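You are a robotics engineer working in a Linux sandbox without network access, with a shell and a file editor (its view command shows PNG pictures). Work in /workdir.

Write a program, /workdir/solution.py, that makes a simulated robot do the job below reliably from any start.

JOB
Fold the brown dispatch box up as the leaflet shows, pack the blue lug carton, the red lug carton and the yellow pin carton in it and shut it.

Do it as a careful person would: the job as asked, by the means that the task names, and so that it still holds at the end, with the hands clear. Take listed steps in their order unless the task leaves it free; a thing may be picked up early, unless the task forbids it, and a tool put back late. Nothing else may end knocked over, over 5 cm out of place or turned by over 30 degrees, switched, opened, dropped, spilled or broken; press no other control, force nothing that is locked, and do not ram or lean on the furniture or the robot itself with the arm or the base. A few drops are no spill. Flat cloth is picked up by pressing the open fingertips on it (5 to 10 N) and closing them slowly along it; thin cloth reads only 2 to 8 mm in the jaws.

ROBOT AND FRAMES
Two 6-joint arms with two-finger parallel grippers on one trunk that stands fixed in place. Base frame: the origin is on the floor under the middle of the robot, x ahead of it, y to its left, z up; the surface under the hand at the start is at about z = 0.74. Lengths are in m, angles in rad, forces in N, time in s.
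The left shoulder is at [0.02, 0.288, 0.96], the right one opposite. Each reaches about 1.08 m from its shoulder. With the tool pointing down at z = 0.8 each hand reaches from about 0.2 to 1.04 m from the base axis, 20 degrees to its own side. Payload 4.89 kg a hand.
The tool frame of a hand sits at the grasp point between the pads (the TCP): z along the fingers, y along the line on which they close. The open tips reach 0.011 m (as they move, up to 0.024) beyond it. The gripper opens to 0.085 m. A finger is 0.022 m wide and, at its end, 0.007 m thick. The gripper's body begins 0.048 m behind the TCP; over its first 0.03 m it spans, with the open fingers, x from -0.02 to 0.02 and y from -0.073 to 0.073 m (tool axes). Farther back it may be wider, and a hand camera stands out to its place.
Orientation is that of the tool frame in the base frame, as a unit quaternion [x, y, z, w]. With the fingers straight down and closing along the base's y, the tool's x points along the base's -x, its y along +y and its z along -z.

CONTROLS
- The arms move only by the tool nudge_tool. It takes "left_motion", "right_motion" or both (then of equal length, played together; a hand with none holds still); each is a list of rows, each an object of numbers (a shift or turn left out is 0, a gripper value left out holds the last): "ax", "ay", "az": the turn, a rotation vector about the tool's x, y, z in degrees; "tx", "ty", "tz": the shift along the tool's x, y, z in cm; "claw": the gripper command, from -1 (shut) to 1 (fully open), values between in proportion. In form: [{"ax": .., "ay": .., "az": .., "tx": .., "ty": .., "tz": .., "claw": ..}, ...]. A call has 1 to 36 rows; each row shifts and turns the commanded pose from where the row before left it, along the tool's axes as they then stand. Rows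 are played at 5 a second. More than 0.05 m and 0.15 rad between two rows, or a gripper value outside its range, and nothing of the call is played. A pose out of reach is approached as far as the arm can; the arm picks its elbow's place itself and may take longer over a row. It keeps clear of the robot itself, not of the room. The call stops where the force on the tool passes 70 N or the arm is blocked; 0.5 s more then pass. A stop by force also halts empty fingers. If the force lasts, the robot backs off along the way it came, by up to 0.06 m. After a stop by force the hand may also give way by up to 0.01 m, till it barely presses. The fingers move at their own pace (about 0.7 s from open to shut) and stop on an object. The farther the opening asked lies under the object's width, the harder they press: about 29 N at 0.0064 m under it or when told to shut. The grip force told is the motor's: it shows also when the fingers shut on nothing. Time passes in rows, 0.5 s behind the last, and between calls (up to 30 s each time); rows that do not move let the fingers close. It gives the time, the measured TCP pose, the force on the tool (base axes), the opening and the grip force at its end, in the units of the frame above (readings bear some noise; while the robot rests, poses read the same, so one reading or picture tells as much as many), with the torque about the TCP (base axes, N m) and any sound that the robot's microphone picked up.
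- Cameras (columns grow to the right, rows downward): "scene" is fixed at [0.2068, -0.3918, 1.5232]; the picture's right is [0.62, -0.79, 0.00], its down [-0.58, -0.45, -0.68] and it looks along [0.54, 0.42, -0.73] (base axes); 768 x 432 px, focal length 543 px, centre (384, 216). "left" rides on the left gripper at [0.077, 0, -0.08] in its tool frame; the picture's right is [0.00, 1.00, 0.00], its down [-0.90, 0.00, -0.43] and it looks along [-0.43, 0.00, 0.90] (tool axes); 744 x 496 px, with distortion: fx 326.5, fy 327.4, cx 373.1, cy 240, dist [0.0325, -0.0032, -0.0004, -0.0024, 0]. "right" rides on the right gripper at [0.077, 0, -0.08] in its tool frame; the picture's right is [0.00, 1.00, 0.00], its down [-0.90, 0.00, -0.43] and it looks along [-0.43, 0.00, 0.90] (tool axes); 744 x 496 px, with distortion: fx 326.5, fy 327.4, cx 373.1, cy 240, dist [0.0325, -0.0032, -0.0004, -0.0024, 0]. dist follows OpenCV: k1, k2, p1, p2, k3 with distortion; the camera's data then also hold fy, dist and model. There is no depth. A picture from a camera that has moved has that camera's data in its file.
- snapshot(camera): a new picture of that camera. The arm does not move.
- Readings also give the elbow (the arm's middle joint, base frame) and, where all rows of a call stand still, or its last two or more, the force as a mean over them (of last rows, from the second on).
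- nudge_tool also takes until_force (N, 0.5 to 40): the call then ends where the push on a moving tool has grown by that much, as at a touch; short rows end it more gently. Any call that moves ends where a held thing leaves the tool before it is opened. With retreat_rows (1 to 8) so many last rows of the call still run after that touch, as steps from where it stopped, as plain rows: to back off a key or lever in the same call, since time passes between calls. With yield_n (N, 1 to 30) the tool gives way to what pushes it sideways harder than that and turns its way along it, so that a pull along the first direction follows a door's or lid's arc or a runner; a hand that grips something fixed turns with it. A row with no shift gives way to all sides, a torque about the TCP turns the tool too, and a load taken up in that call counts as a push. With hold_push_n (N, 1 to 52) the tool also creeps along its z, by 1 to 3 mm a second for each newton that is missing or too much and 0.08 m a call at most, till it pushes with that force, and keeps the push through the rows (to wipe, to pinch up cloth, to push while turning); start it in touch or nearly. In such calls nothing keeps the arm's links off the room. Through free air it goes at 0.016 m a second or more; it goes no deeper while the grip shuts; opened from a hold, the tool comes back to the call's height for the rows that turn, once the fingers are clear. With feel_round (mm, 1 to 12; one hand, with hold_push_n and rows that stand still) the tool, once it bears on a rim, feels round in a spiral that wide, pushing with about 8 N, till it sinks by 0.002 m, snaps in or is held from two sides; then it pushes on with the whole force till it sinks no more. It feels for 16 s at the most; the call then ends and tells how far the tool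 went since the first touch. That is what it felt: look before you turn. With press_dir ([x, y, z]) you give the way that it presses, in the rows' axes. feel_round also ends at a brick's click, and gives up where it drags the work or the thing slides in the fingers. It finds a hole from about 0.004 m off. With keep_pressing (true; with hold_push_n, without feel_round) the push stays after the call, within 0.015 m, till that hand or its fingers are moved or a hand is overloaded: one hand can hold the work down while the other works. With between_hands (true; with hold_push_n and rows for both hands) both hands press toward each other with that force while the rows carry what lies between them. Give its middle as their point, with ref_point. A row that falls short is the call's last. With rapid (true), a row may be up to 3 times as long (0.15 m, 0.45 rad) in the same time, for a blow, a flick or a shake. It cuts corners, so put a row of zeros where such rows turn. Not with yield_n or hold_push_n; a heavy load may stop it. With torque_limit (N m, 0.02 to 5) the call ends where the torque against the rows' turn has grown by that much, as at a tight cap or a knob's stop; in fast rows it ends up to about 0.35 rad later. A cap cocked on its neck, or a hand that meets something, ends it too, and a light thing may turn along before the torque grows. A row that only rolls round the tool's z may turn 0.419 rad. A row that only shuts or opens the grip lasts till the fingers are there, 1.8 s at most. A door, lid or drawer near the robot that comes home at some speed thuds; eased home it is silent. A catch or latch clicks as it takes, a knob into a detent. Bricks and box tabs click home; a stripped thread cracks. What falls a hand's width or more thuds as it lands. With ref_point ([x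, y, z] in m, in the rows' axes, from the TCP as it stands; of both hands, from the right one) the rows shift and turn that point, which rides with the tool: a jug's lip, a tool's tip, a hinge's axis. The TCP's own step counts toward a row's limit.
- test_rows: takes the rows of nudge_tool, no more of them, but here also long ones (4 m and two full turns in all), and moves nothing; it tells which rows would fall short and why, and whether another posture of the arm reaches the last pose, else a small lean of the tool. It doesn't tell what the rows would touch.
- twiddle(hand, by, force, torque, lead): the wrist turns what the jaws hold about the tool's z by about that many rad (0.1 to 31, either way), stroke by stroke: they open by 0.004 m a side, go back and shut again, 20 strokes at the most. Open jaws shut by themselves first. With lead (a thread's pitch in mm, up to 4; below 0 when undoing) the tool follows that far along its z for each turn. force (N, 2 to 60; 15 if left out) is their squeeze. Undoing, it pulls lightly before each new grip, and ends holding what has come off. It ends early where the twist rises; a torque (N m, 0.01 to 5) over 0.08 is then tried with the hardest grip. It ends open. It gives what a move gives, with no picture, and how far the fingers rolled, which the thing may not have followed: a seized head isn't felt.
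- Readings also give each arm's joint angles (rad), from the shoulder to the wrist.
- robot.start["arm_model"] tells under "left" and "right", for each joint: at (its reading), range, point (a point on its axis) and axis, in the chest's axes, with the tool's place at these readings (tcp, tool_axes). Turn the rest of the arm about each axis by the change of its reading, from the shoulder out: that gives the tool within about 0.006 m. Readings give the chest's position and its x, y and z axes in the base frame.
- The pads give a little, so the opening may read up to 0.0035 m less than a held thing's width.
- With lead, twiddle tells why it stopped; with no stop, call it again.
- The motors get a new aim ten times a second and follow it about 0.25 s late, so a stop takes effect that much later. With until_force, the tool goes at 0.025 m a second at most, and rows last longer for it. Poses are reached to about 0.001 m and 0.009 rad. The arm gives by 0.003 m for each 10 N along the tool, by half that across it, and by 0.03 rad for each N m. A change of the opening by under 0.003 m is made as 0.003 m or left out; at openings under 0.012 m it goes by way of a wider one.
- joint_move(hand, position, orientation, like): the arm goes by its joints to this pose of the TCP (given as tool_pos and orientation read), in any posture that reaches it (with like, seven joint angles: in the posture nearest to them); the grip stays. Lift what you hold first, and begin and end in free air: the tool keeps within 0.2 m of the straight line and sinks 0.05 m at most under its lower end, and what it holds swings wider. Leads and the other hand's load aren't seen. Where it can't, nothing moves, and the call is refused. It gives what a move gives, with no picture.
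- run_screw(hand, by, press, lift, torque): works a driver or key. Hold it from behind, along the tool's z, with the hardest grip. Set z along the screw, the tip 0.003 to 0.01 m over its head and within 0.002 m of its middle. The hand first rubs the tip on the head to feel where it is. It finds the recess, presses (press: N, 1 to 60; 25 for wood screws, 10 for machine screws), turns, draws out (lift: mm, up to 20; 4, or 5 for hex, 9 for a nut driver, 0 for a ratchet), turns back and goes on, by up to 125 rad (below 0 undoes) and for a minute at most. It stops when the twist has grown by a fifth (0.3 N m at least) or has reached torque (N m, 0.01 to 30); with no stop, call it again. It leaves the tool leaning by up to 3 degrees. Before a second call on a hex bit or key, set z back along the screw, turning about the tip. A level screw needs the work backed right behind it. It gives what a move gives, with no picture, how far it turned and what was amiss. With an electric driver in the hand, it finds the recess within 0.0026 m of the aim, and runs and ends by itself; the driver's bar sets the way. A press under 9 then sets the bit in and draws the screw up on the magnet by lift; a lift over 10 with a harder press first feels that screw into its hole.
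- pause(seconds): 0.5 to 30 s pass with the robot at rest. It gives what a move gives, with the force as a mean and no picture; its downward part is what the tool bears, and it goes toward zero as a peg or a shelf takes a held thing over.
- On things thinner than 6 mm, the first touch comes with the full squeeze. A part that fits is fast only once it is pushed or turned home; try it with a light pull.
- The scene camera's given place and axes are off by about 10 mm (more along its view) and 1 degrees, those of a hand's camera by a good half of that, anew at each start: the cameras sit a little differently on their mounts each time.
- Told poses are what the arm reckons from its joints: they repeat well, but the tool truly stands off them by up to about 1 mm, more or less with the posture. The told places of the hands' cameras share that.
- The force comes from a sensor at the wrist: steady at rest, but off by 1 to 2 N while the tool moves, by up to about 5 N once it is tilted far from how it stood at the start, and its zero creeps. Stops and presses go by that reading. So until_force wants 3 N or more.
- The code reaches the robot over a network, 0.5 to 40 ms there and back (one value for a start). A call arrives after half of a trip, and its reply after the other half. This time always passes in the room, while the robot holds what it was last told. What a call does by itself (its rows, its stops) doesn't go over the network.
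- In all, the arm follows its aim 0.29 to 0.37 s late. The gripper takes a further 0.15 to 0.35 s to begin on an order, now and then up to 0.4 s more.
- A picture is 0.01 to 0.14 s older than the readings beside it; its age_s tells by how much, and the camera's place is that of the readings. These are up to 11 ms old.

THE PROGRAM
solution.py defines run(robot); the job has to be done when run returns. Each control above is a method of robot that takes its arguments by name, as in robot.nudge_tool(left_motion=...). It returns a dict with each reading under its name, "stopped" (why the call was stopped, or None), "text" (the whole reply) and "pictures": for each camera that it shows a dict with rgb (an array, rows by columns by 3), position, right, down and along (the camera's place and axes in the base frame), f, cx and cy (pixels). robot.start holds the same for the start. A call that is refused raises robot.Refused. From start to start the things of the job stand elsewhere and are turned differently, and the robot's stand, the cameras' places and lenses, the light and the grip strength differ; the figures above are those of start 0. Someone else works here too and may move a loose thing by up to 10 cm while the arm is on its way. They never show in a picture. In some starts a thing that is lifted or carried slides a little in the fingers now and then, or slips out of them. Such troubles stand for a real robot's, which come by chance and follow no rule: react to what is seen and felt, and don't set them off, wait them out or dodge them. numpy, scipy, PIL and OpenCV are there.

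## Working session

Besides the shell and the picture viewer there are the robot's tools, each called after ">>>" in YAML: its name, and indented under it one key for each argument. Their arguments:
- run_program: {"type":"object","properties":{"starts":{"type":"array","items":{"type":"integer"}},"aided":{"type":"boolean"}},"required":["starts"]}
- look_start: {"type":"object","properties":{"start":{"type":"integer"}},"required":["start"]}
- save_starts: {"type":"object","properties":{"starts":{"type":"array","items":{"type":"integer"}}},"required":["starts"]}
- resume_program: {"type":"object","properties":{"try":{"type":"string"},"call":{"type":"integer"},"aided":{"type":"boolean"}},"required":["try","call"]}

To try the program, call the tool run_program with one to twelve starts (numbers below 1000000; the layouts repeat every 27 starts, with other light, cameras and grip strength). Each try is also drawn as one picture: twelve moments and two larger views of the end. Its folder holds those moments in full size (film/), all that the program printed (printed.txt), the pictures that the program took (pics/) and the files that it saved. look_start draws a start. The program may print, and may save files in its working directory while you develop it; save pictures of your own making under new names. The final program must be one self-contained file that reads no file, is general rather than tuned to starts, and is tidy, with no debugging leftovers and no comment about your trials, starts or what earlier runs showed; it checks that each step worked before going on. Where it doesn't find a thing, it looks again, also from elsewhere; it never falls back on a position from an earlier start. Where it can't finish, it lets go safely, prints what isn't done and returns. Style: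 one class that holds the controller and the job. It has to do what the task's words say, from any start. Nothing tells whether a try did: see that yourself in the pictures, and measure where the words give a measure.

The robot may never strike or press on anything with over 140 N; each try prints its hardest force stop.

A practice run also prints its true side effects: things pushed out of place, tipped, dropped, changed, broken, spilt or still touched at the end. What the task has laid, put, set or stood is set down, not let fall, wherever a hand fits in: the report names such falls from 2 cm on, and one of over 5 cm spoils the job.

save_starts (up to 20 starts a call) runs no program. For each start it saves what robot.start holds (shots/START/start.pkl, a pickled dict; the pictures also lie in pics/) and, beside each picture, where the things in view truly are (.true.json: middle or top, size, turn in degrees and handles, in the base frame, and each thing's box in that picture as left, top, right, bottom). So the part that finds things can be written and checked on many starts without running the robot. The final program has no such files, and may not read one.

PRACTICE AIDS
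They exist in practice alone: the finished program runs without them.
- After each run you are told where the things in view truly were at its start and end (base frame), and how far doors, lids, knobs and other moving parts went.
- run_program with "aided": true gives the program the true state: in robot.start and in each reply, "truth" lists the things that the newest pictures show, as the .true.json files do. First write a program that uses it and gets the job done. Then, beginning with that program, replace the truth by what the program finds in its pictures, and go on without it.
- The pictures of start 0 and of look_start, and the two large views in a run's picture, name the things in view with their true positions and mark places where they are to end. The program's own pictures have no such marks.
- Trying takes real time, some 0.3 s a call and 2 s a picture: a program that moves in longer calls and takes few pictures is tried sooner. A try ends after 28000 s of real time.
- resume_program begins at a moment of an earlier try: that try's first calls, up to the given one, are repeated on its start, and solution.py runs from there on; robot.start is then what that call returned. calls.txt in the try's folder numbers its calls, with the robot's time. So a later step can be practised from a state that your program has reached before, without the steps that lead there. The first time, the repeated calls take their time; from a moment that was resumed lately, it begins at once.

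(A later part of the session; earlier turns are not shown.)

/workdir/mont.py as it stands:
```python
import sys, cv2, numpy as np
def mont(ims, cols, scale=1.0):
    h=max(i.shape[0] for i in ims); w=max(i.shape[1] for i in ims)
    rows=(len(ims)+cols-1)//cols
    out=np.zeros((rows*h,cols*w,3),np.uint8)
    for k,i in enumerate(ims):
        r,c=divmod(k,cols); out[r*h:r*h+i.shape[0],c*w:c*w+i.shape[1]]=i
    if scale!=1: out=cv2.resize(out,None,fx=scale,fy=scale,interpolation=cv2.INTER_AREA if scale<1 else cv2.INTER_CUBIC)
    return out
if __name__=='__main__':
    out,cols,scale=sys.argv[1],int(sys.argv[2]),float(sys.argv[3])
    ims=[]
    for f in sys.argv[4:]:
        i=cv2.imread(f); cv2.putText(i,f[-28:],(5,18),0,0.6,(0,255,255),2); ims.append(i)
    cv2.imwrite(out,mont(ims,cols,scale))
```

```bash
cd /workdir; W=200 ./lg 036_start10 '^ carton' | tail -14; W=200 ./lg 036_start3 '^ carton' | tail -12; ls runs/036_start10/pics | grep png | tail -14 | tr '\n' ' '; ls runs/036_start3/pics | grep png | tail -18 | tr '\n' ' '; python3 mont.py v/a.png 3 0.7 runs/036_start10/pics/{371,381,386,391}_*.png runs/036_start3/pics/{400,405}_*.png
```

```text
 carton 80 yellow True [806.9 339.7 178.7] uv [155.4 296.9] err [-0.1 -1.3 -0.3] (0.752, 0)
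 carton 354 blue True [ 772.1 -243.9  170.3] uv [  71.3 -261.2] err [0.1 0.1 0.3] (0.752, 0)
 carton 361 blue True [ 772.3 -243.9  170.2] uv [  71.5 -261.2] err [0.3 0.1 0.2] (0.752, 0)
 carton 371 blue True [736.7  17.1  89.7] uv [36.9 -0.1] err [-0.3  0.1 -0.3] (0.755, 0)
 carton 376 red True [ 813.6 -332.1   76.2] uv [ 112.8 -349.8] err [-0.4 -0.1  0.2] (0.752, 0)
 carton 386 red False None uv  err  (0.755, 0)
 carton 391 red False None uv  err  (0.755, 0)
 carton 393 red False None uv  err  (0.755, 0)
 carton 395 red False None uv  err  (0.755, 0)
 carton 397 red False None uv  err  (0.755, 0)
 carton 399 red False None uv  err  (0.755, 0)
 carton 401 red False None uv  err  (0.755, 0)
 carton 403 red False None uv  err  (0.755, 0)
 carton 405 red False None uv  err  (0.755, 0)
 carton 375 red True [ 679.8 -243.2   97.8] uv [  31.  -208.1] err [-1.2 -0.2 -0.2] (0.752, 0)
 carton 380 red True [ 679.9 -243.4   97.9] uv [  31.3 -208.2] err [-1.1 -0.4 -0.1] (0.752, 0)
 carton 390 red True [625.7 -78.4  90.3] uv [-23.2 -43.2] err [-1.3 -1.4  0.3] (0.755, 0)
 carton 395 yellow True [778.5 175.4  87.1] uv [129.  210.7] err [-1.5 -0.6  0.1] (0.752, 0)
 carton 405 yellow False None uv  err  (0.755, 0)
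 carton 410 yellow False None uv  err  (0.755, 0)
 carton 412 yellow False None uv  err  (0.755, 0)
 carton 414 yellow False None uv  err  (0.755, 0)
 carton 416 yellow False None uv  err  (0.755, 0)
 carton 418 yellow False None uv  err  (0.755, 0)
 carton 420 yellow False None uv  err  (0.755, 0)
 carton 422 yellow False None uv  err  (0.755, 0)
431_right.png 437_right.png 439_left.png 440_right.png 442_right.png 444_left.png 446_right.png 448_left.png 450_right.png 452_left.png 454_right.png 456_left.png 457_left.png 458_right.png 430_right.png 436_right.png 441_right.png 443_left.png 444_right.png 446_left.png 451_left.png 456_left.png 458_left.png 459_right.png 461_left.png 463_right.png 465_left.png 467_right.png 470_left.png 472_right.png 474_left.png 476_right.png [ WARN:0@0.007] global loadsave.cpp:275 findDecoder imread_('runs/036_start10/pics/371_*.png'): can't open/read file: check file path/integrity
[ WARN:0@0.007] global loadsave.cpp:275 findDecoder imread_('runs/036_start10/pics/381_*.png'): can't open/read file: check file path/integrity
[ WARN:0@0.007] global loadsave.cpp:275 findDecoder imread_('runs/036_start10/pics/386_*.png'): can't open/read file: check file path/integrity
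[ WARN:0@0.007] global loadsave.cpp:275 findDecoder imread_('runs/036_start10/pics/391_*.png'): can't open/read file: check file path/integrity
[ WARN:0@0.007] global loadsave.cpp:275 findDecoder imread_('runs/036_start3/pics/400_*.png'): can't open/read file: check file path/integrity
[ WARN:0@0.007] global loadsave.cpp:275 findDecoder imread_('runs/036_start3/pics/405_*.png'): can't open/read file: check file path/integrity
Traceback (most recent call last):
  File "/workdir/mont.py", line 15, in <module>
    cv2.imwrite(out,mont(ims,cols,scale))
                    ~~~~^^^^^^^^^^^^^^^^
  File "/workdir/mont.py", line 3, in mont
    h=max(i.shape[0] for i in ims); w=max(i.shape[1] for i in ims)
  File "/workdir/mont.py", line 3, in <genexpr>
    h=max(i.shape[0] for i in ims); w=max(i.shape[1] for i in ims)
          ^^^^^^^
AttributeError: 'NoneType' object has no attribute 'shape'
```

View /workdir/v/a.png

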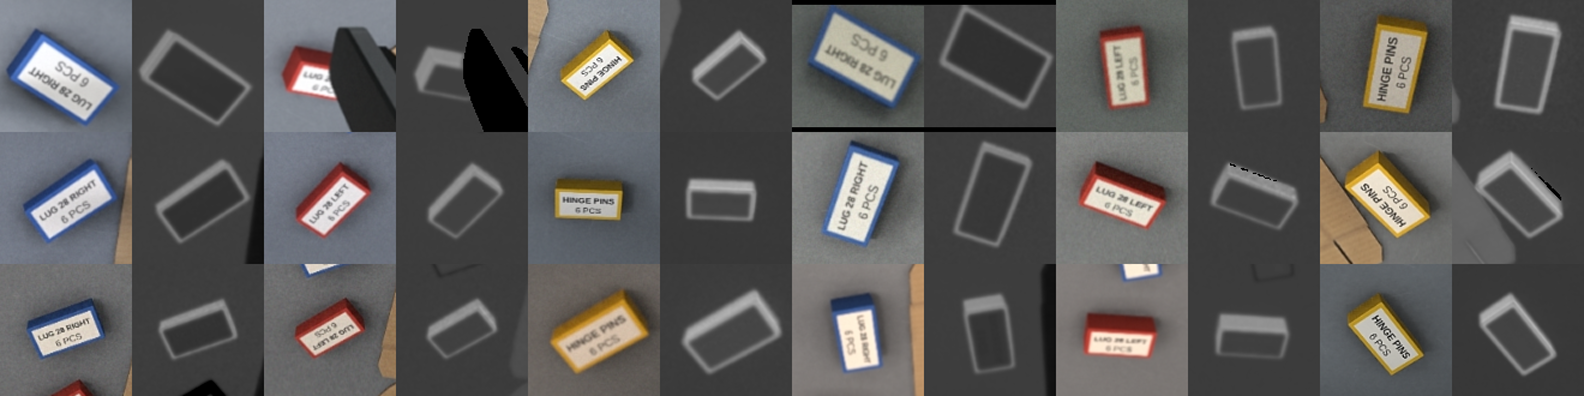

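```bash
cd /workdir && wc -l src/*.py && cat src/a_head.py src/b_motion.py
```

```text
  121 src/a_head.py
  115 src/b_motion.py
  246 src/c_vision.py
  216 src/d_find.py
  332 src/e_fold.py
   80 src/z_dev.py
 1110 total
"""Folds the brown dispatch box as its leaflet shows, packs the three cartons in it and shuts it.

Lengths are in mm and angles in degrees; heights count from the table top. The box frame has its
origin under the middle of the base, with u toward the lid and v to the left.

A hand's pose is (x, y, z, lean_x, lean_y, spin): the place of the shut fingertips, how far the
hand's top leans toward x and y, and its turn about its own axis (0: camera toward the robot).
"""
from collections import namedtuple

import cv2
import numpy as np
from scipy.spatial.transform import Rotation

HANDS = {"left": 1, "right": -1}            # the sign of v on each hand's side
OTHER = {"left": "right", "right": "left"}
TIP = 23.5                                  # shut fingertips beyond the TCP
FINGER = 11                                 # half a finger's width
STIFFNESS = 2.4                             # N for each mm that the arm gives
CARD = 3                                    # thickness of the blank
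CARTON = (80, 42, 24)
SLOTS = {"blue": (36, 0), "red": (-22, -42.5), "yellow": (-22, 42.5)}   # in packing order
SIDE_GRIP = (-15, 96.5, 22, -22, 0, 0)      # the left hand's pose on the left side, to tip the box
OVERHANG_PLACE = 139                        # base's middle behind the table's edge, for folding

# What a colour has more of than the table, as weights on the shares of red, green and blue.
TINTS = {"card": (7.5, -3.7, -3.7), "blue": (-4, 0, 4), "red": (1.4, -5.5, 0), "yellow": (1.6, 10, -1.6)}

Panel = namedtuple("Panel", "parent crease outward outline")
View = namedtuple("View", "hand position axes lens shares brightness")


def strip(near, far, half_near, half_far):
    return [(near, -half_near), (near, half_near), (far, half_far), (far, -half_far)]


def blank_panels():
    """The flat blank in the box frame; every panel is convex and comes after its parent."""
    panels = {
        "base": Panel(None, (0, 0), (1, 0), strip(-74, 74, 98, 98)),
        "front wall": Panel("base", (-74, 0), (-1, 0), strip(-74, -119.5, 98, 98)),
        "wall top": Panel("front wall", (-119.5, 0), (-1, 0), strip(-119.5, -126.3, 98, 98)),
        "inner wall": Panel("wall top", (-126.3, 0), (-1, 0), strip(-126.3, -169, 93, 91)),
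        "back wall": Panel("base", (74, 0), (1, 0), strip(74, 119, 96.5, 96.5)),
        "lid": Panel("back wall", (119, 0), (1, 0), strip(119, 257, 92.5, 92.5)),
        "flap": Panel("lid", (255.5, 0), (1, 0), strip(255.5, 293.5, 86.5, 76)),
    }
    for side, g in HANDS.items():
        for name, parent, crease, outward, outline in (
                ("tab", "inner wall", (-169, 0), (-1, 0), [(-169, 34.5), (-169, 69), (-172, 69), (-172, 34.5)]),
                ("side", "base", (0, 96.5), (0, 1), [(-71, 96.5), (71, 96.5), (71, 141.5), (-71, 141.5)]),
                ("front ear", side + " side", (-71, 0), (-1, 0),
                 [(-71, 99.4), (-71, 139.2), (-109.5, 139.2), (-129, 130), (-129, 99.4)]),
                ("back ear", side + " side", (71, 0), (1, 0),
                 [(71, 99.4), (71, 139.2), (103, 139.2), (123, 130), (123, 99.4)]),
                ("wing", "lid", (200, 91), (0, 1),
                 [(125, 92.5), (131, 107), (140, 115), (152, 122.5), (166, 129), (236, 129), (250, 92.5)])):
            mirror = np.array([1, g])
            panels[f"{side} {name}"] = Panel(parent, crease * mirror, outward * mirror, outline * mirror)
    return panels


PANELS = blank_panels()
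CARTON_OUTLINE = strip(-CARTON[0] / 2, CARTON[0] / 2, CARTON[1] / 2, CARTON[1] / 2)


def sin(degrees):
    return np.sin(np.radians(degrees))


def cos(degrees):
    return np.cos(np.radians(degrees))


def turn(degrees):
    """The plane rotation by an angle."""
    return np.array([[cos(degrees), -sin(degrees)], [sin(degrees), cos(degrees)]])


def rotation(vector):
    """The rotation about a vector by as many degrees as it is long."""
    return Rotation.from_rotvec(np.radians(vector)).as_matrix()


def placed(points, place):
    """Points of a thing's own frame, once the thing stands at (x, y, yaw)."""
    points = np.array(points, float)
    points[..., :2] = points[..., :2] @ turn(place[2]).T + place[:2]
    return points


def slab(outline, bottom, top):
    return np.array([(*point, z) for z in (bottom, top) for point in outline], float)


def tool_axes(pose):
    return rotation([-pose[4], pose[3], 0]) @ rotation([0, 0, pose[5]]) @ np.diag([-1, 1, -1])


def raised(pose, height):
    return np.add(pose, [0, 0, height, 0, 0, 0])


class Unfinished(Exception):
    """A step cannot be done."""


class BoxPacker:
    def __init__(self, robot):
        self.robot = robot
        self.reading = robot.start
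        self.table = {hand: 740.0 for hand in HANDS}        # as each arm reckons it
        self.aim = {hand: self.measured(hand) for hand in HANDS}
        self.pressing = {}                                  # the aim of a hand that holds the box down
        self.mount = {hand: np.zeros(6) for hand in HANDS}  # how each camera sits off its told place
        self.grey = {}                                      # the table's colour in each camera
        self.box = np.zeros(3)                              # x, y, yaw
        self.angles = dict.fromkeys(PANELS, 0.0)
        self.on_lid = False                                 # the box is rocked back and lies on its lid
        self.edge = None                                    # x of the table's front edge
        self.cartons = {}                                   # x, y, yaw by colour

    # ---------------------------------------------------------------- moving

    def measured(self, hand):
        axes = Rotation.from_quat(self.reading[hand + "_orientation"]).as_matrix()
        tip = np.multiply(self.reading[hand + "_tool_pos"], 1000) + TIP * axes[:, 2] - [0, 0, self.table[hand]]
        slant = np.hypot(*axes[:2, 2])
        lean = -axes[:2, 2] / max(slant, 1e-9) * np.degrees(np.arctan2(slant, -axes[2, 2]))
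        x = tool_axes([*tip, *lean, 0]).T @ axes[:, 0]
        middle = -60 * HANDS[hand]
        spin = (np.degrees(np.arctan2(-x[1], x[0])) - middle + 180) % 360 - 180 + middle
        return np.array([*tip, *lean, spin])

    def force(self, hand):
        return np.array(self.reading[hand + "_force"])

    def opening(self, hand):
        return self.reading[hand + "_opening"] * 1000

    def at(self, pose):
        """A pose of the box frame in the robot's frame."""
        return np.array([*placed(pose[:3], self.box), *turn(self.box[2]) @ pose[3:5], pose[5] + self.box[2]])

    def fingertips(self, hand):
        """Where a hand's fingertips are in the box frame."""
        x, y, z = self.measured(hand)[:3]
        return np.array([*turn(-self.box[2]) @ ([x, y] - self.box[:2]), z])

    def move(self, hand, *poses, step=30, jaws=None, rest=0, guard=None):
        """Takes a hand through poses, by `step` mm a row. Tells whether it got there unstopped."""
        rows, last = [], self.aim[hand]
        for pose in np.array(poses, float):
            swing = np.hypot(*(pose - last)[3:5]) + abs(pose[5] - last[5])
            count = int(np.ceil(max(1, np.linalg.norm((pose - last)[:3]) / step, swing / 8)))
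            for goal in np.linspace(last, pose, count + 1)[1:]:
                before, after = tool_axes(last), tool_axes(goal)
                shift = before.T @ (goal[:3] - last[:3] - TIP * (after - before)[:, 2]) / 10
                swivel = np.degrees(Rotation.from_matrix(before.T @ after).as_rotvec())
                rows.append(dict(zip(("tx", "ty", "tz", "ax", "ay", "az"), map(float, (*shift, *swivel)))))
                last = goal
        rows += [{"tx": 0.0} for _ in range(rest)]
        if jaws is not None:
            rows[0]["claw"] = jaws / 42.5 - 1
        limit = {"until_force": guard} if guard else {}
        for first in range(0, len(rows), 36):
            self.reading = self.robot.nudge_tool(**{hand + "_motion": rows[first:first + 36]}, **limit)
            if self.reading["stopped"] or "out of reach" in self.reading["text"]:
                self.recover(hand)
                return False
        self.aim[hand] = last
        return True

    def recover(self, hand):
        """A stop takes both hands' aims back to where they are, so a holding hand presses anew."""
        self.aim[hand] = self.measured(hand)
        other = OTHER[hand]
        if self.reading["stopped"]:
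            self.aim[other] = self.measured(other)
            if other in self.pressing and hand not in self.pressing:
                self.move(other, self.pressing[other], step=6)

    def trace(self, hand, *poses, **options):
        """Like move, with poses of the box frame."""
        return self.move(hand, *map(self.at, poses), **options)

    def jaws(self, hand, width):
        self.move(hand, jaws=width, rest=3)
        return self.opening(hand)

    def wait(self, seconds):
        self.reading = self.robot.pause(seconds=seconds)

    def travel(self, hand, *poses, jaws=None):
        """Moves through free air, and takes the aim up afresh from where the hand arrives."""
        if not self.move(hand, *poses, jaws=jaws, rest=2):
            raise Unfinished(f"the {hand} hand cannot get to its place")
        self.aim[hand] = self.measured(hand)

    def rise(self, hand, height):
        self.pressing.pop(hand, None)
        if self.aim[hand][2] < height - 5:
            self.move(hand, raised(self.aim[hand], height - self.aim[hand][2]), step=20)

    def descend(self, hand, pose, jaws, height=100):
        """Comes down on a pose of the box frame from above; goes back up if something is in the way."""
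        self.travel(hand, self.at(raised(pose, height - pose[2])), jaws=jaws)
        if self.trace(hand, pose, guard=8):
            return True
        self.rise(hand, height)
        return False

    def hold_down(self, hand, pose, newtons, height=100):
        """Presses the shut fingers straight down on the card that they touch at this pose."""
        if not self.descend(hand, raised(pose, 4), 0, height):
            return False
        zero = self.force(hand)
        for _ in range(8):
            push = self.force(hand) - zero
            if push[2] > newtons - 2.5:
                break
            give = np.array([*push[:2], -min(15, newtons - push[2]), 0, 0, 0]) / STIFFNESS
            self.move(hand, self.aim[hand] + give, step=4, rest=1)
        if push[2] < 0.7 * newtons or self.measured(hand)[2] < pose[2] - 8:
            self.rise(hand, height)
            return False
        self.pressing[hand] = self.aim[hand]
        return True

    def perch(self, hand):
        """Goes to where the hand's camera overlooks the box from the hand's own side."""
        g = HANDS[hand]
        self.rise(hand, 110)
        pose = self.at((20, 110 * g, 185, 0, 18 * g, -90 * g))
        if np.abs(pose - self.aim[hand]).max() > 10 or self.opening(hand) > 5:
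            self.travel(hand, pose, jaws=0)
```

```bash
cd /workdir && cat src/c_vision.py
```

```text
    # ---------------------------------------------------------------- seeing

    def look(self, hand):
        return self.view(hand, self.robot.snapshot(camera=hand)["pictures"][hand])

    def view(self, hand, picture):
        """Straightens a picture and reckons its colours against the table's; dark pixels are unknown."""
        lens = np.array([[picture["f"], 0, picture["cx"]],
                         [0, picture.get("fy", picture["f"]), picture["cy"]], [0, 0, 1]])
        rgb = cv2.undistort(np.float32(picture["rgb"]), lens, np.array(picture.get("dist", np.zeros(5))))
        rgb = cv2.GaussianBlur(rgb, (0, 0), 0.8)
        if hand not in self.grey:
            pixels = rgb[::4, ::4].reshape(-1, 3)
            plain = (np.ptp(pixels, axis=1) < 0.25 * pixels.mean(1)) & (pixels.mean(1) > 55)
            self.grey[hand] = np.median(pixels[plain], axis=0)
        rgb /= self.grey[hand]
        brightness = rgb.mean(2)
        shares = rgb / (3 * brightness[..., None] + 1e-6) - 1 / 3
        shares[(rgb.max(2) < 0.42) & ((np.abs(shares).max(2) < 0.15) | (brightness < 0.1))] = np.nan
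        position = np.multiply(picture["position"], 1000) - [0, 0, self.table[hand]]
        axes = np.array([picture["right"], picture["down"], picture["along"]])
        return View(hand, position, axes, lens, shares, brightness)

    @staticmethod
    def tint(view, colour):
        """A picture that reads about 1 on the colour and 0 on the table."""
        tint = view.shares @ np.float32(TINTS[colour])
        if colour == "card":
            tint[np.abs(view.shares).max(2) > 0.19] = np.nan
        return tint

    def camera(self, view, mount=None):
        mount = self.mount[view.hand] if mount is None else mount
        return view.position + mount[:3] @ view.axes, rotation(mount[3:]) @ view.axes

    def project(self, view, points, mount=None):
        position, axes = self.camera(view, mount)
        rays = (points - position) @ axes.T @ view.lens.T
        return rays[..., :2] / np.maximum(rays[..., 2:], 1)

    def unproject(self, view, pixels, height):
        position, axes = self.camera(view)
        rays = np.column_stack([pixels, np.ones(len(pixels))]) @ np.linalg.inv(view.lens).T @ axes
        return (position + rays * (height - position[2]) / rays[:, 2:])[:, :2]

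    @staticmethod
    def sample(image, pixels):
        return cv2.remap(np.float32(image), np.float32(pixels), None, cv2.INTER_LINEAR, borderValue=[np.nan] * 4)

    def overhead(self, view, image, xs, ys):
        """What a picture shows on a grid of the table's plane: rows go by x, columns by y."""
        grid = np.stack(np.broadcast_arrays(xs[:, None], ys[None, :], 0), axis=-1)
        return self.sample(image, self.project(view, grid))

    def box_solids(self, place, angles):
        """The corners of every panel of the box, folded to these angles."""
        frames = {None: (np.eye(3), np.zeros(3))}
        if self.on_lid:
            rock, pivot = rotation([0, angles["back wall"], 0]), np.array([74, 0, CARD / 2])
            frames[None] = rock, pivot - rock @ pivot
        solids = []
        for name, panel in PANELS.items():
            axes, origin = frames[panel.parent]
            fold = rotation(np.multiply([panel.outward[1], -panel.outward[0], 0], angles[name]))
            crease = np.array([*panel.crease, CARD / 2])
            frames[name] = axes, origin = axes @ fold, origin + axes @ (crease - fold @ crease)
            solids.append(placed(slab(panel.outline, 0, CARD) @ axes.T + origin, place))
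        return solids

    @staticmethod
    def silhouette(shape, outlines):
        mask = np.zeros(shape, np.uint8)
        for outline in outlines:
            cv2.fillConvexPoly(mask, cv2.convexHull(np.int32(np.round(outline * 16))), 1, shift=4)
        return mask

    def outline_marks(self, shape, outlines):
        """Points along the silhouette of convex solids, as weights on their corners, with the normals."""
        corners = np.vstack(outlines)
        marks, first = [], 0
        for outline in outlines:
            hull = cv2.convexHull(np.float32(outline), returnPoints=False)[:, 0] + first
            for a, b in zip(hull, np.roll(hull, -1)):
                length = np.linalg.norm(corners[b] - corners[a])
                marks += [(a, b, along / length) for along in np.arange(3, min(length, 900) - 2, 4)]
            first += len(outline)
        a, b, share = np.reshape(marks, (-1, 3)).T
        weights = np.zeros((len(a), len(corners)))
        weights[np.arange(len(a)), a.astype(int)] = 1 - share
        weights[np.arange(len(a)), b.astype(int)] = share
        normals = (corners[b.astype(int)] - corners[a.astype(int)]) @ turn(90)
        normals /= np.linalg.norm(normals, axis=1, keepdims=True)
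        beyond = (weights @ corners)[:, None] + normals[:, None] * np.array([[2], [4], [7]])
        clear = (self.sample(self.silhouette(shape, outlines), beyond) < 0.3).all(1)
        return weights[clear], normals[clear]

    def find_edges(self, tint, points, normals, reach):
        """How far along each normal the colour ends (NaN if not found), and whether the point is in sight."""
        offsets = np.arange(-reach - 2.5, reach + 3, 0.5)
        profiles = self.sample(tint, points[:, None] + normals[:, None] * offsets[:, None])
        in_sight = np.isfinite(profiles[:, np.abs(offsets) <= 3]).all(1)
        drops, offsets = np.nan_to_num(profiles[:, :-6] - profiles[:, 6:]), offsets[3:-3]
        best = 2 + np.argmax((drops * (1 - 0.4 * np.abs(offsets) / reach))[:, 2:-2], axis=1)
        before, peak, after = (drops[np.arange(len(best)), best + k] for k in (-2, 0, 2))
        fine = np.clip(0.5 * (after - before) / np.maximum(2 * peak - before - after, 1e-3), -1, 1)
        return np.where(in_sight & (peak > 0.3), offsets[best] + fine, np.nan), in_sight

    def fit(self, views, colour, outlines, guess, spread):
        """Adjusts values till outlines(values), one list for each view, lie on the colour's edges.

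        Returns the values and the share of the outline in sight that found its edge."""
        tints = [self.tint(view, colour) for view in views]
        values, support = np.array(guess, float), 0
        for reach in (20, 12, 6, 4, 3):
            drawn = outlines(values)
            nudged = [outlines(values + 0.1 * unit) for unit in np.eye(len(values))]
            slopes, gaps, seen = [], [], 0
            for k, tint in enumerate(tints):
                corners = np.vstack(drawn[k])
                weights, normals = self.outline_marks(tint.shape, drawn[k])
                if len(weights):
                    gap, in_sight = self.find_edges(tint, weights @ corners, normals, reach)
                    slope = np.array([(weights @ (np.vstack(other[k]) - corners) * normals).sum(1) / 0.1
                                      for other in nudged]).T
                    slopes.append(slope[np.isfinite(gap)])
                    gaps.append(gap[np.isfinite(gap)])
                    seen += in_sight.sum()
            if seen < 25:
                return values, 0
            slope, gap, change = np.vstack(slopes), np.concatenate(gaps), np.zeros(len(values))
            prior = 4 / np.square(spread)
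            for _ in range(5):
                weight = 1 / (1 + ((gap - slope @ change) / (reach / 4)) ** 2)
                change = np.linalg.solve(slope.T * weight @ slope + np.diag(prior),
                                         slope.T * weight @ gap + prior * (guess - values))
            values += change
            support = np.sum(np.abs(gap - slope @ change) < 2) / seen
        return values, support

    def card_votes(self, view):
        """+1 where a picture shows card, -1 where it shows something else, 0 where it cannot tell."""
        return np.nan_to_num(np.sign(self.tint(view, "card") - 0.5))

    def search_box(self, views, yaws):
        """The place, to within a few mm, where the box's shape covers the most card."""
        cell, half = 5, 80
        xs, ys = np.arange(-50, 1450, cell), np.arange(-900, 900, cell)
        maps = [np.nan_to_num(self.overhead(view, self.card_votes(view), xs, ys)) for view in views]
        best = (-np.inf, self.box)
        for yaw in yaws:
            solids, score = self.box_solids([*self.box[:2], yaw], self.angles), 0
            for view, votes in zip(views, maps):
                shadows = [self.unproject(view, self.project(view, solid), 0) if solid[:, 2].max() > CARD + 1
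                           else solid[:, :2] for solid in solids]
                shape = self.silhouette((2 * half + 1,) * 2, [(s - self.box[:2])[:, ::-1] / cell + half for s in shadows])
                score = score + cv2.matchTemplate(votes, np.float32(shape), cv2.TM_CCORR)
            row, column = np.unravel_index(np.argmax(score), score.shape)
            if score[row, column] > best[0]:
                best = score[row, column], np.array([xs[row + half], ys[column + half], yaw], float)
        return best[1]

    def scan_angle(self, views, place, angles, panel):
        """The angle of one panel at which the box's silhouette agrees best with the pictures."""
        votes = [self.card_votes(view) for view in views]

        def agreement(angle):
            solids = self.box_solids(place, {**angles, panel: angle})
            masks = (self.silhouette(vote.shape, [self.project(view, solid) for solid in solids])
                     for view, vote in zip(views, votes))
            return sum(vote[mask > 0].sum() for vote, mask in zip(votes, masks)) - 2 * abs(angle - angles[panel])

        return max(np.arange(-60 if panel.endswith("ear") else 0, 121, 6.0), key=agreement)

    def fit_box(self, views, place, panels):
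        """Fits the box's place and the angles of some panels, starting from a place close by."""
        angles = dict(self.angles)
        for panel in panels:
            angles[panel] = self.scan_angle(views, place, angles, panel)
        loose = [name for name in PANELS if name in panels or angles[name] or name.endswith("ear")]

        def outlines(values):
            solids = self.box_solids(values[:3], {**angles, **dict(zip(loose, values[3:]))})
            return [[self.project(view, solid) for solid in solids] for view in views]

        values, support = self.fit(views, "card", outlines, [*place, *(angles[name] for name in loose)],
                                   [30, 30, 10] + [12 if name in panels else 3 for name in loose])
        return support, values[:3], {name: angle for name, angle in zip(loose, values[3:]) if name in panels}

    def locate_box(self, views, *panels):
        """Updates the box's place and these panels' angles. Tells whether the pictures bear them out."""
        found = self.fit_box(views, self.box, panels)
        if found[0] < 0.75:
            place = self.search_box(views, self.box[2] + np.arange(-45, 46, 3))
            found = max(found, self.fit_box(views, place, panels), key=lambda result: result[0])
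        if found[0] < 0.55:
            return False
        self.box = found[1]
        self.angles.update(found[2])
        return True

    def locate_carton(self, views, colour):
        """Updates a carton's place from the patches of its colour. Tells whether it was seen whole."""
        best = (0.75, None)
        for view in views:
            mask = np.uint8((self.tint(view, colour) > 0.5) & (view.shares.argmax(2) != 1))
            mask = cv2.morphologyEx(mask, cv2.MORPH_CLOSE, np.ones((5, 5), np.uint8))
            for contour in cv2.findContours(mask, cv2.RETR_EXTERNAL, cv2.CHAIN_APPROX_SIMPLE)[0]:
                ground = self.unproject(view, cv2.convexHull(contour)[:, 0], CARTON[2] / 2)
                middle, size, yaw = cv2.minAreaRect(np.float32(ground))
                if not (36 < min(size) < 85 and 70 < max(size) < 125):
                    continue
                floor = CARD if self.over_base(middle) else 0
                solid = slab(CARTON_OUTLINE, floor, floor + CARTON[2])
                for start in (yaw, yaw + 90):
                    place, support = self.fit([view], colour, lambda p: [[self.project(view, placed(solid, p))]],
                                              [*middle, start], [20, 20, 20])
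                    if support > best[0]:
                        best = support, place
        if best[1] is not None:
            self.cartons[colour] = best[1]
        return best[1] is not None

    def over_base(self, point):
        u, v = turn(-self.box[2]) @ (point[:2] - self.box[:2])
        return abs(u) < 74 and abs(v) < 96

    def table_map(self, views, xs, ys):
        """For each cell of a grid: how many pictures show bare table there, and how many show neither it nor card."""
        bare, other = 0, 0
        for view in views:
            plain = (np.abs(view.shares).max(2) < 0.03) & (np.abs(view.brightness - 1) < 0.45)
            known = np.isfinite(view.shares[..., 0]) & (self.card_votes(view) <= 0)
            bare = bare + (self.overhead(view, plain, xs, ys) > 0.5)
            other = other + (self.overhead(view, known & ~plain, xs, ys) > 0.5)
        return bare, other

    def locate_edge(self, views):
        """Finds where the table begins, in front of the box."""
        xs, ys = np.arange(self.box[0] - 400, self.box[0], 1.0), self.box[1] + np.arange(-350, 350, 5.0)
        bare, other = (count.sum(1) for count in self.table_map(views, xs, ys))
        share = bare / np.maximum(bare + other, 20)
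        jump = np.convolve(share, np.repeat([1, -1], 8), "valid") / 8
        if jump.max() > 0.5:
            self.edge = xs[np.argmax(jump) + 8]
        return jump.max() > 0.5
```

```bash
cd /workdir && cat src/d_find.py
```

```text
    # ---------------------------------------------------------------- finding things

    def calibrate(self, views):
        """Fits the flat blank's place together with how the two cameras sit on their mounts."""
        def outlines(values):
            solids = self.box_solids(values[:3], self.angles)
            mounts = dict(zip(HANDS, values[3:].reshape(2, 6)))
            return [[self.project(view, solid, mounts[view.hand]) for solid in solids] for view in views]

        values, support = self.fit(views, "card", outlines, [*self.box, *np.zeros(12)],
                                   [50, 50, 20] + [6, 6, 6, 0.6, 0.6, 0.6] * 2)
        if support > 0.55:
            self.box, self.mount = values[:3], dict(zip(HANDS, values[3:].reshape(2, 6)))
        return support

    def look_from(self, hand, pose):
        """Takes a picture from a pose of the robot's frame, or from as near to it as the arm gets."""
        self.rise(hand, min(pose[2], 180))
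        self.move(hand, pose, jaws=85, rest=2)
        return self.look(hand)

    def look_aside(self, hand, u=30, v=270):
        """Looks at the table on the hand's own side of the box."""
        g = HANDS[hand]
        return self.look_from(hand, [self.box[0] + u, self.box[1] + g * v, 260, -5, 0, -90 * g])

    def feel_table(self, hand):
        """Touches the blank's base to learn the table's height as this arm reckons it."""
        pose = (0, 40 * HANDS[hand], CARD + 15, 0, 0, -90 * HANDS[hand])
        if self.descend(hand, pose, 0) and not self.trace(hand, raised(pose, -28), step=2, guard=6):
            excess = self.measured(hand)[2] - CARD
            self.table[hand] += excess
            self.aim[hand][2] -= excess

    def find_blank(self):
        views = [self.view(hand, self.robot.start["pictures"][hand]) for hand in HANDS]
        for x in (650, 780, 520, 650):
            self.box = self.search_box(views, np.arange(-60, 61, 3))
            if self.calibrate(views) > 0.55:
                for hand in HANDS:
                    self.look_aside(hand)
                views = []
                for hand, g in HANDS.items():
                    self.feel_table(hand)
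                    for pose in ((-30, 60 * g, 120, 0, 0, -140 * g), (-60, 50 * g, 140, -15, 0, -40 * g),
                                 (30, 40 * g, 250, -10, 0, 10 * g), (20, 110 * g, 185, 0, 18 * g, -90 * g)):
                        views.append(self.look_from(hand, self.at(pose)))
                    views.append(self.look_aside(hand))
                self.box = self.search_box(views, self.box[2] + np.arange(-30, 31, 3))
                if self.calibrate(views) > 0.8 and self.locate_edge(views):
                    return
            views = [self.look_from(hand, [x, 200 * g, 330, 0, 0, -30 * g]) for hand, g in HANDS.items()]
        raise Unfinished("the flat blank and the table's edge cannot be made out")

    def survey(self, *panels):
        """Finds the box and these panels' angles with both cameras; looks from elsewhere if need be."""
        for hand in HANDS:
            self.perch(hand)
        views = [self.look(hand) for hand in HANDS]
        for u, v in ((0, 170), (-100, 200), (80, 200)):
            if self.locate_box(views, *panels):
                return views
            views = [self.look_aside(hand, u, v) for hand in HANDS]
        if not self.locate_box(views, *panels):
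            raise Unfinished("the box cannot be made out")
        return views

    def secure(self, hand, pose, newtons):
        """Holds the box down, and has the other hand's camera confirm that it lies as it was seen."""
        self.perch(OTHER[hand])
        before = self.box
        return (self.hold_down(hand, pose, newtons) and self.locate_box([self.look(OTHER[hand])])
                and np.abs(self.box - before).max() < 8)

    def scout(self, colour):
        """Looks for a carton all over the table."""
        for u, v in ((30, 270), (0, 150), (-60, 380), (170, 330)):
            for hand in sorted(HANDS, key=lambda hand: -HANDS[hand] * SLOTS[colour][1], reverse=colour == "blue"):
                if self.locate_carton([self.look_aside(hand, u, v)], colour):
                    return
        raise Unfinished(f"the {colour} carton is nowhere to be seen")

    # ---------------------------------------------------------------- cartons

    def carton_pose(self, hand, place, height):
        """The hand's pose on a carton whose bottom is at this height.

        The fingers take it by its long faces, off its middle, so that they stay clear of its neighbours."""
        middle = -60 * HANDS[hand]
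        spin = (place[2] - middle + 90) % 180 - 90 + middle
        return np.array([*place[:2] - turn(spin) @ [12, 0], height + 12, 0, 0, spin])

    def pick(self, colour):
        """Grips a carton where a close look shows it, and returns the hand."""
        for _ in range(8):
            if colour not in self.cartons:
                self.scout(colour)
            expected = self.cartons.pop(colour)
            hand = "left" if expected[1] > self.box[1] + 20 else "right"
            if abs(expected[1] - self.box[1]) < 200:
                self.look_aside(OTHER[hand])
            self.rise(hand, 110)
            self.travel(hand, self.carton_pose(hand, expected, 90), jaws=70)
            if not self.locate_carton([self.look(hand)], colour):
                continue
            place = self.cartons[colour]
            if np.hypot(*(place - expected)[:2]) > 12 or abs(sin(place[2] - expected[2])) > 0.2:
                continue
            inside = self.over_base(place) and self.angles["front wall"] > 0
            pose = self.carton_pose(hand, place, CARD if inside else 0)
            self.travel(hand, raised(pose, 50 if inside else 30), jaws=52 if inside else 58)
            if self.move(hand, pose, guard=6) and self.jaws(hand, CARTON[1] - 2.5) and self.gripping(hand):
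                return hand
            self.jaws(hand, 54)
            self.rise(hand, 110)
        raise Unfinished(f"the {colour} carton cannot be gripped")

    def gripping(self, hand):
        return self.reading[hand + "_grip_force"] > 6 and self.opening(hand) > 15

    def slide_in_hand(self, hand, colour):
        """How far the gripped carton has slid lengthwise and sunk from its right place in the fingers."""
        view, pose = self.look(hand), self.measured(hand)
        solid = slab(CARTON_OUTLINE, -12, CARTON[2] - 12) + [12, 0, 0]

        def outlines(values):
            corners = solid @ rotation([0, values[2], 0]).T + [values[0], values[3], pose[2] - values[1]]
            return [[self.project(view, placed(corners, pose[[0, 1, 5]]))]]

        support, values = max((self.fit([view], colour, outlines, [slide, 0, 0, 0], [15, 8, 15, 1])[::-1]
                               for slide in (0, -14, 14)), key=lambda result: result[0])
        return values, support

    def carry(self, hand, colour, route, floor):
        """Carries the gripped carton along poses and sets it down below the last."""
        if self.move(hand, *route, step=20, rest=2) and self.gripping(hand):
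            self.slide_in_hand(hand, colour)
        if self.gripping(hand):
            self.move(hand, raised(self.aim[hand], floor + 9 - self.aim[hand][2]), step=4, guard=4)
        self.jaws(hand, CARTON[1] + 7)
        self.rise(hand, 110)

    def work_place(self):
        """Where the blank is folded: square to the table, its front overhanging, in reach of both arms."""
        return np.array([self.edge + OVERHANG_PLACE, np.clip(self.box[1], -40, 10), 0])

    def work_space(self):
        """Convex areas of the table that the blank and the hands pass over low down."""
        goal = self.work_place()
        swept = [placed(strip(-185, 300, 172, 172), self.box + share * (goal - self.box)) for share in (0, 0.5, 1)]
        return [np.vstack(swept), placed([(135, -90), (255, -90), (255, -350), (135, -350)], goal)]

    def in_the_way(self, colour):
        outline = np.float32(placed(CARTON_OUTLINE, self.cartons[colour]))
        return any(cv2.intersectConvexConvex(cv2.convexHull(np.float32(area)), cv2.convexHull(outline))[0] > 0
                   for area in self.work_space())

    def free_spot(self, colour):
        """The nearest bare place for a carton outside the work space."""
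        place, cell = self.cartons[colour], 4
        hand = "left" if place[1] > self.box[1] else "right"
        xs, ys = np.arange(self.edge - 20, 950, cell), np.arange(-700, 700, cell)
        views = [self.look_aside(hand), self.look_aside(hand, 30, 390)]

        def cells(*areas):
            return self.silhouette((len(xs), len(ys)), [(area - [xs[0], ys[0]])[:, ::-1] / cell for area in areas]) > 0

        others = [placed(CARTON_OUTLINE, other) for name, other in self.cartons.items() if name != colour]
        free = (self.table_map(views, xs, ys)[0] > 0) | cells(placed(np.multiply(CARTON_OUTLINE, (1.4, 1.8)), place))
        free = cv2.medianBlur(np.uint8(free), 3) & ~cells(*self.work_space(), *others)
        rows, columns = np.nonzero(cv2.distanceTransform(np.pad(free, 1), cv2.DIST_L2, 5)[1:-1, 1:-1] * cell > 58)
        if not len(rows):
            raise Unfinished(f"there is no room to put the {colour} carton aside")
        nearest = np.argmin(np.hypot(xs[rows] - place[0], ys[columns] - place[1]))
        return np.array([xs[rows[nearest]], ys[columns[nearest]], place[2]])

    def clear_work_space(self):
        """Puts aside each carton that lies where the blank is going to be folded."""
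        for _ in range(9):
            views = [self.look_aside(hand) for hand in HANDS]
            for colour in SLOTS:
                if not self.locate_carton(views, colour):
                    self.scout(colour)
            blocking = [colour for colour in SLOTS if self.in_the_way(colour)]
            if not blocking:
                return
            colour = max(blocking, key=lambda name: abs(self.cartons[name][1] - self.box[1]))
            spot = self.free_spot(colour)
            hand = self.pick(colour)
            lifted = raised(self.aim[hand], CARTON[2] + 8)
            spot[2] = lifted[5]
            self.carry(hand, colour, [lifted, self.carton_pose(hand, spot, CARTON[2] + 8)], 0)
        raise Unfinished("the cartons cannot be put out of the way")

    def packed(self, colour):
        """Whether a carton lies in the box, clear of where the wings and the flap come in."""
        corners = (placed(CARTON_OUTLINE, self.cartons[colour]) - self.box[:2]) @ turn(self.box[2])
        middle = corners.mean(0)
        return np.hypot(*middle - SLOTS[colour]) < 8 and np.all(np.abs(corners - [5, 0]) < [57, 86])

    def pack(self, colour):
        for _ in range(5):
            self.survey("back wall")
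            hand = self.pick(colour)
            slot = np.array([*placed(SLOTS[colour], self.box), self.box[2] + 90])
            above = self.carton_pose(hand, slot, 55)
            route = [raised(self.aim[hand], above[2] - self.aim[hand][2]), above]
            if not self.over_base(self.aim[hand]):
                route.insert(1, np.array([*placed((0, 180 * HANDS[hand]), self.box), *above[2:]]))
            self.carry(hand, colour, route, CARD)
            self.travel(hand, self.aim[hand], jaws=85)
            self.cartons.pop(colour)
            if self.locate_carton([self.look(hand)], colour) and self.packed(colour):
                return
        raise Unfinished(f"the {colour} carton does not come to lie in the box")
```

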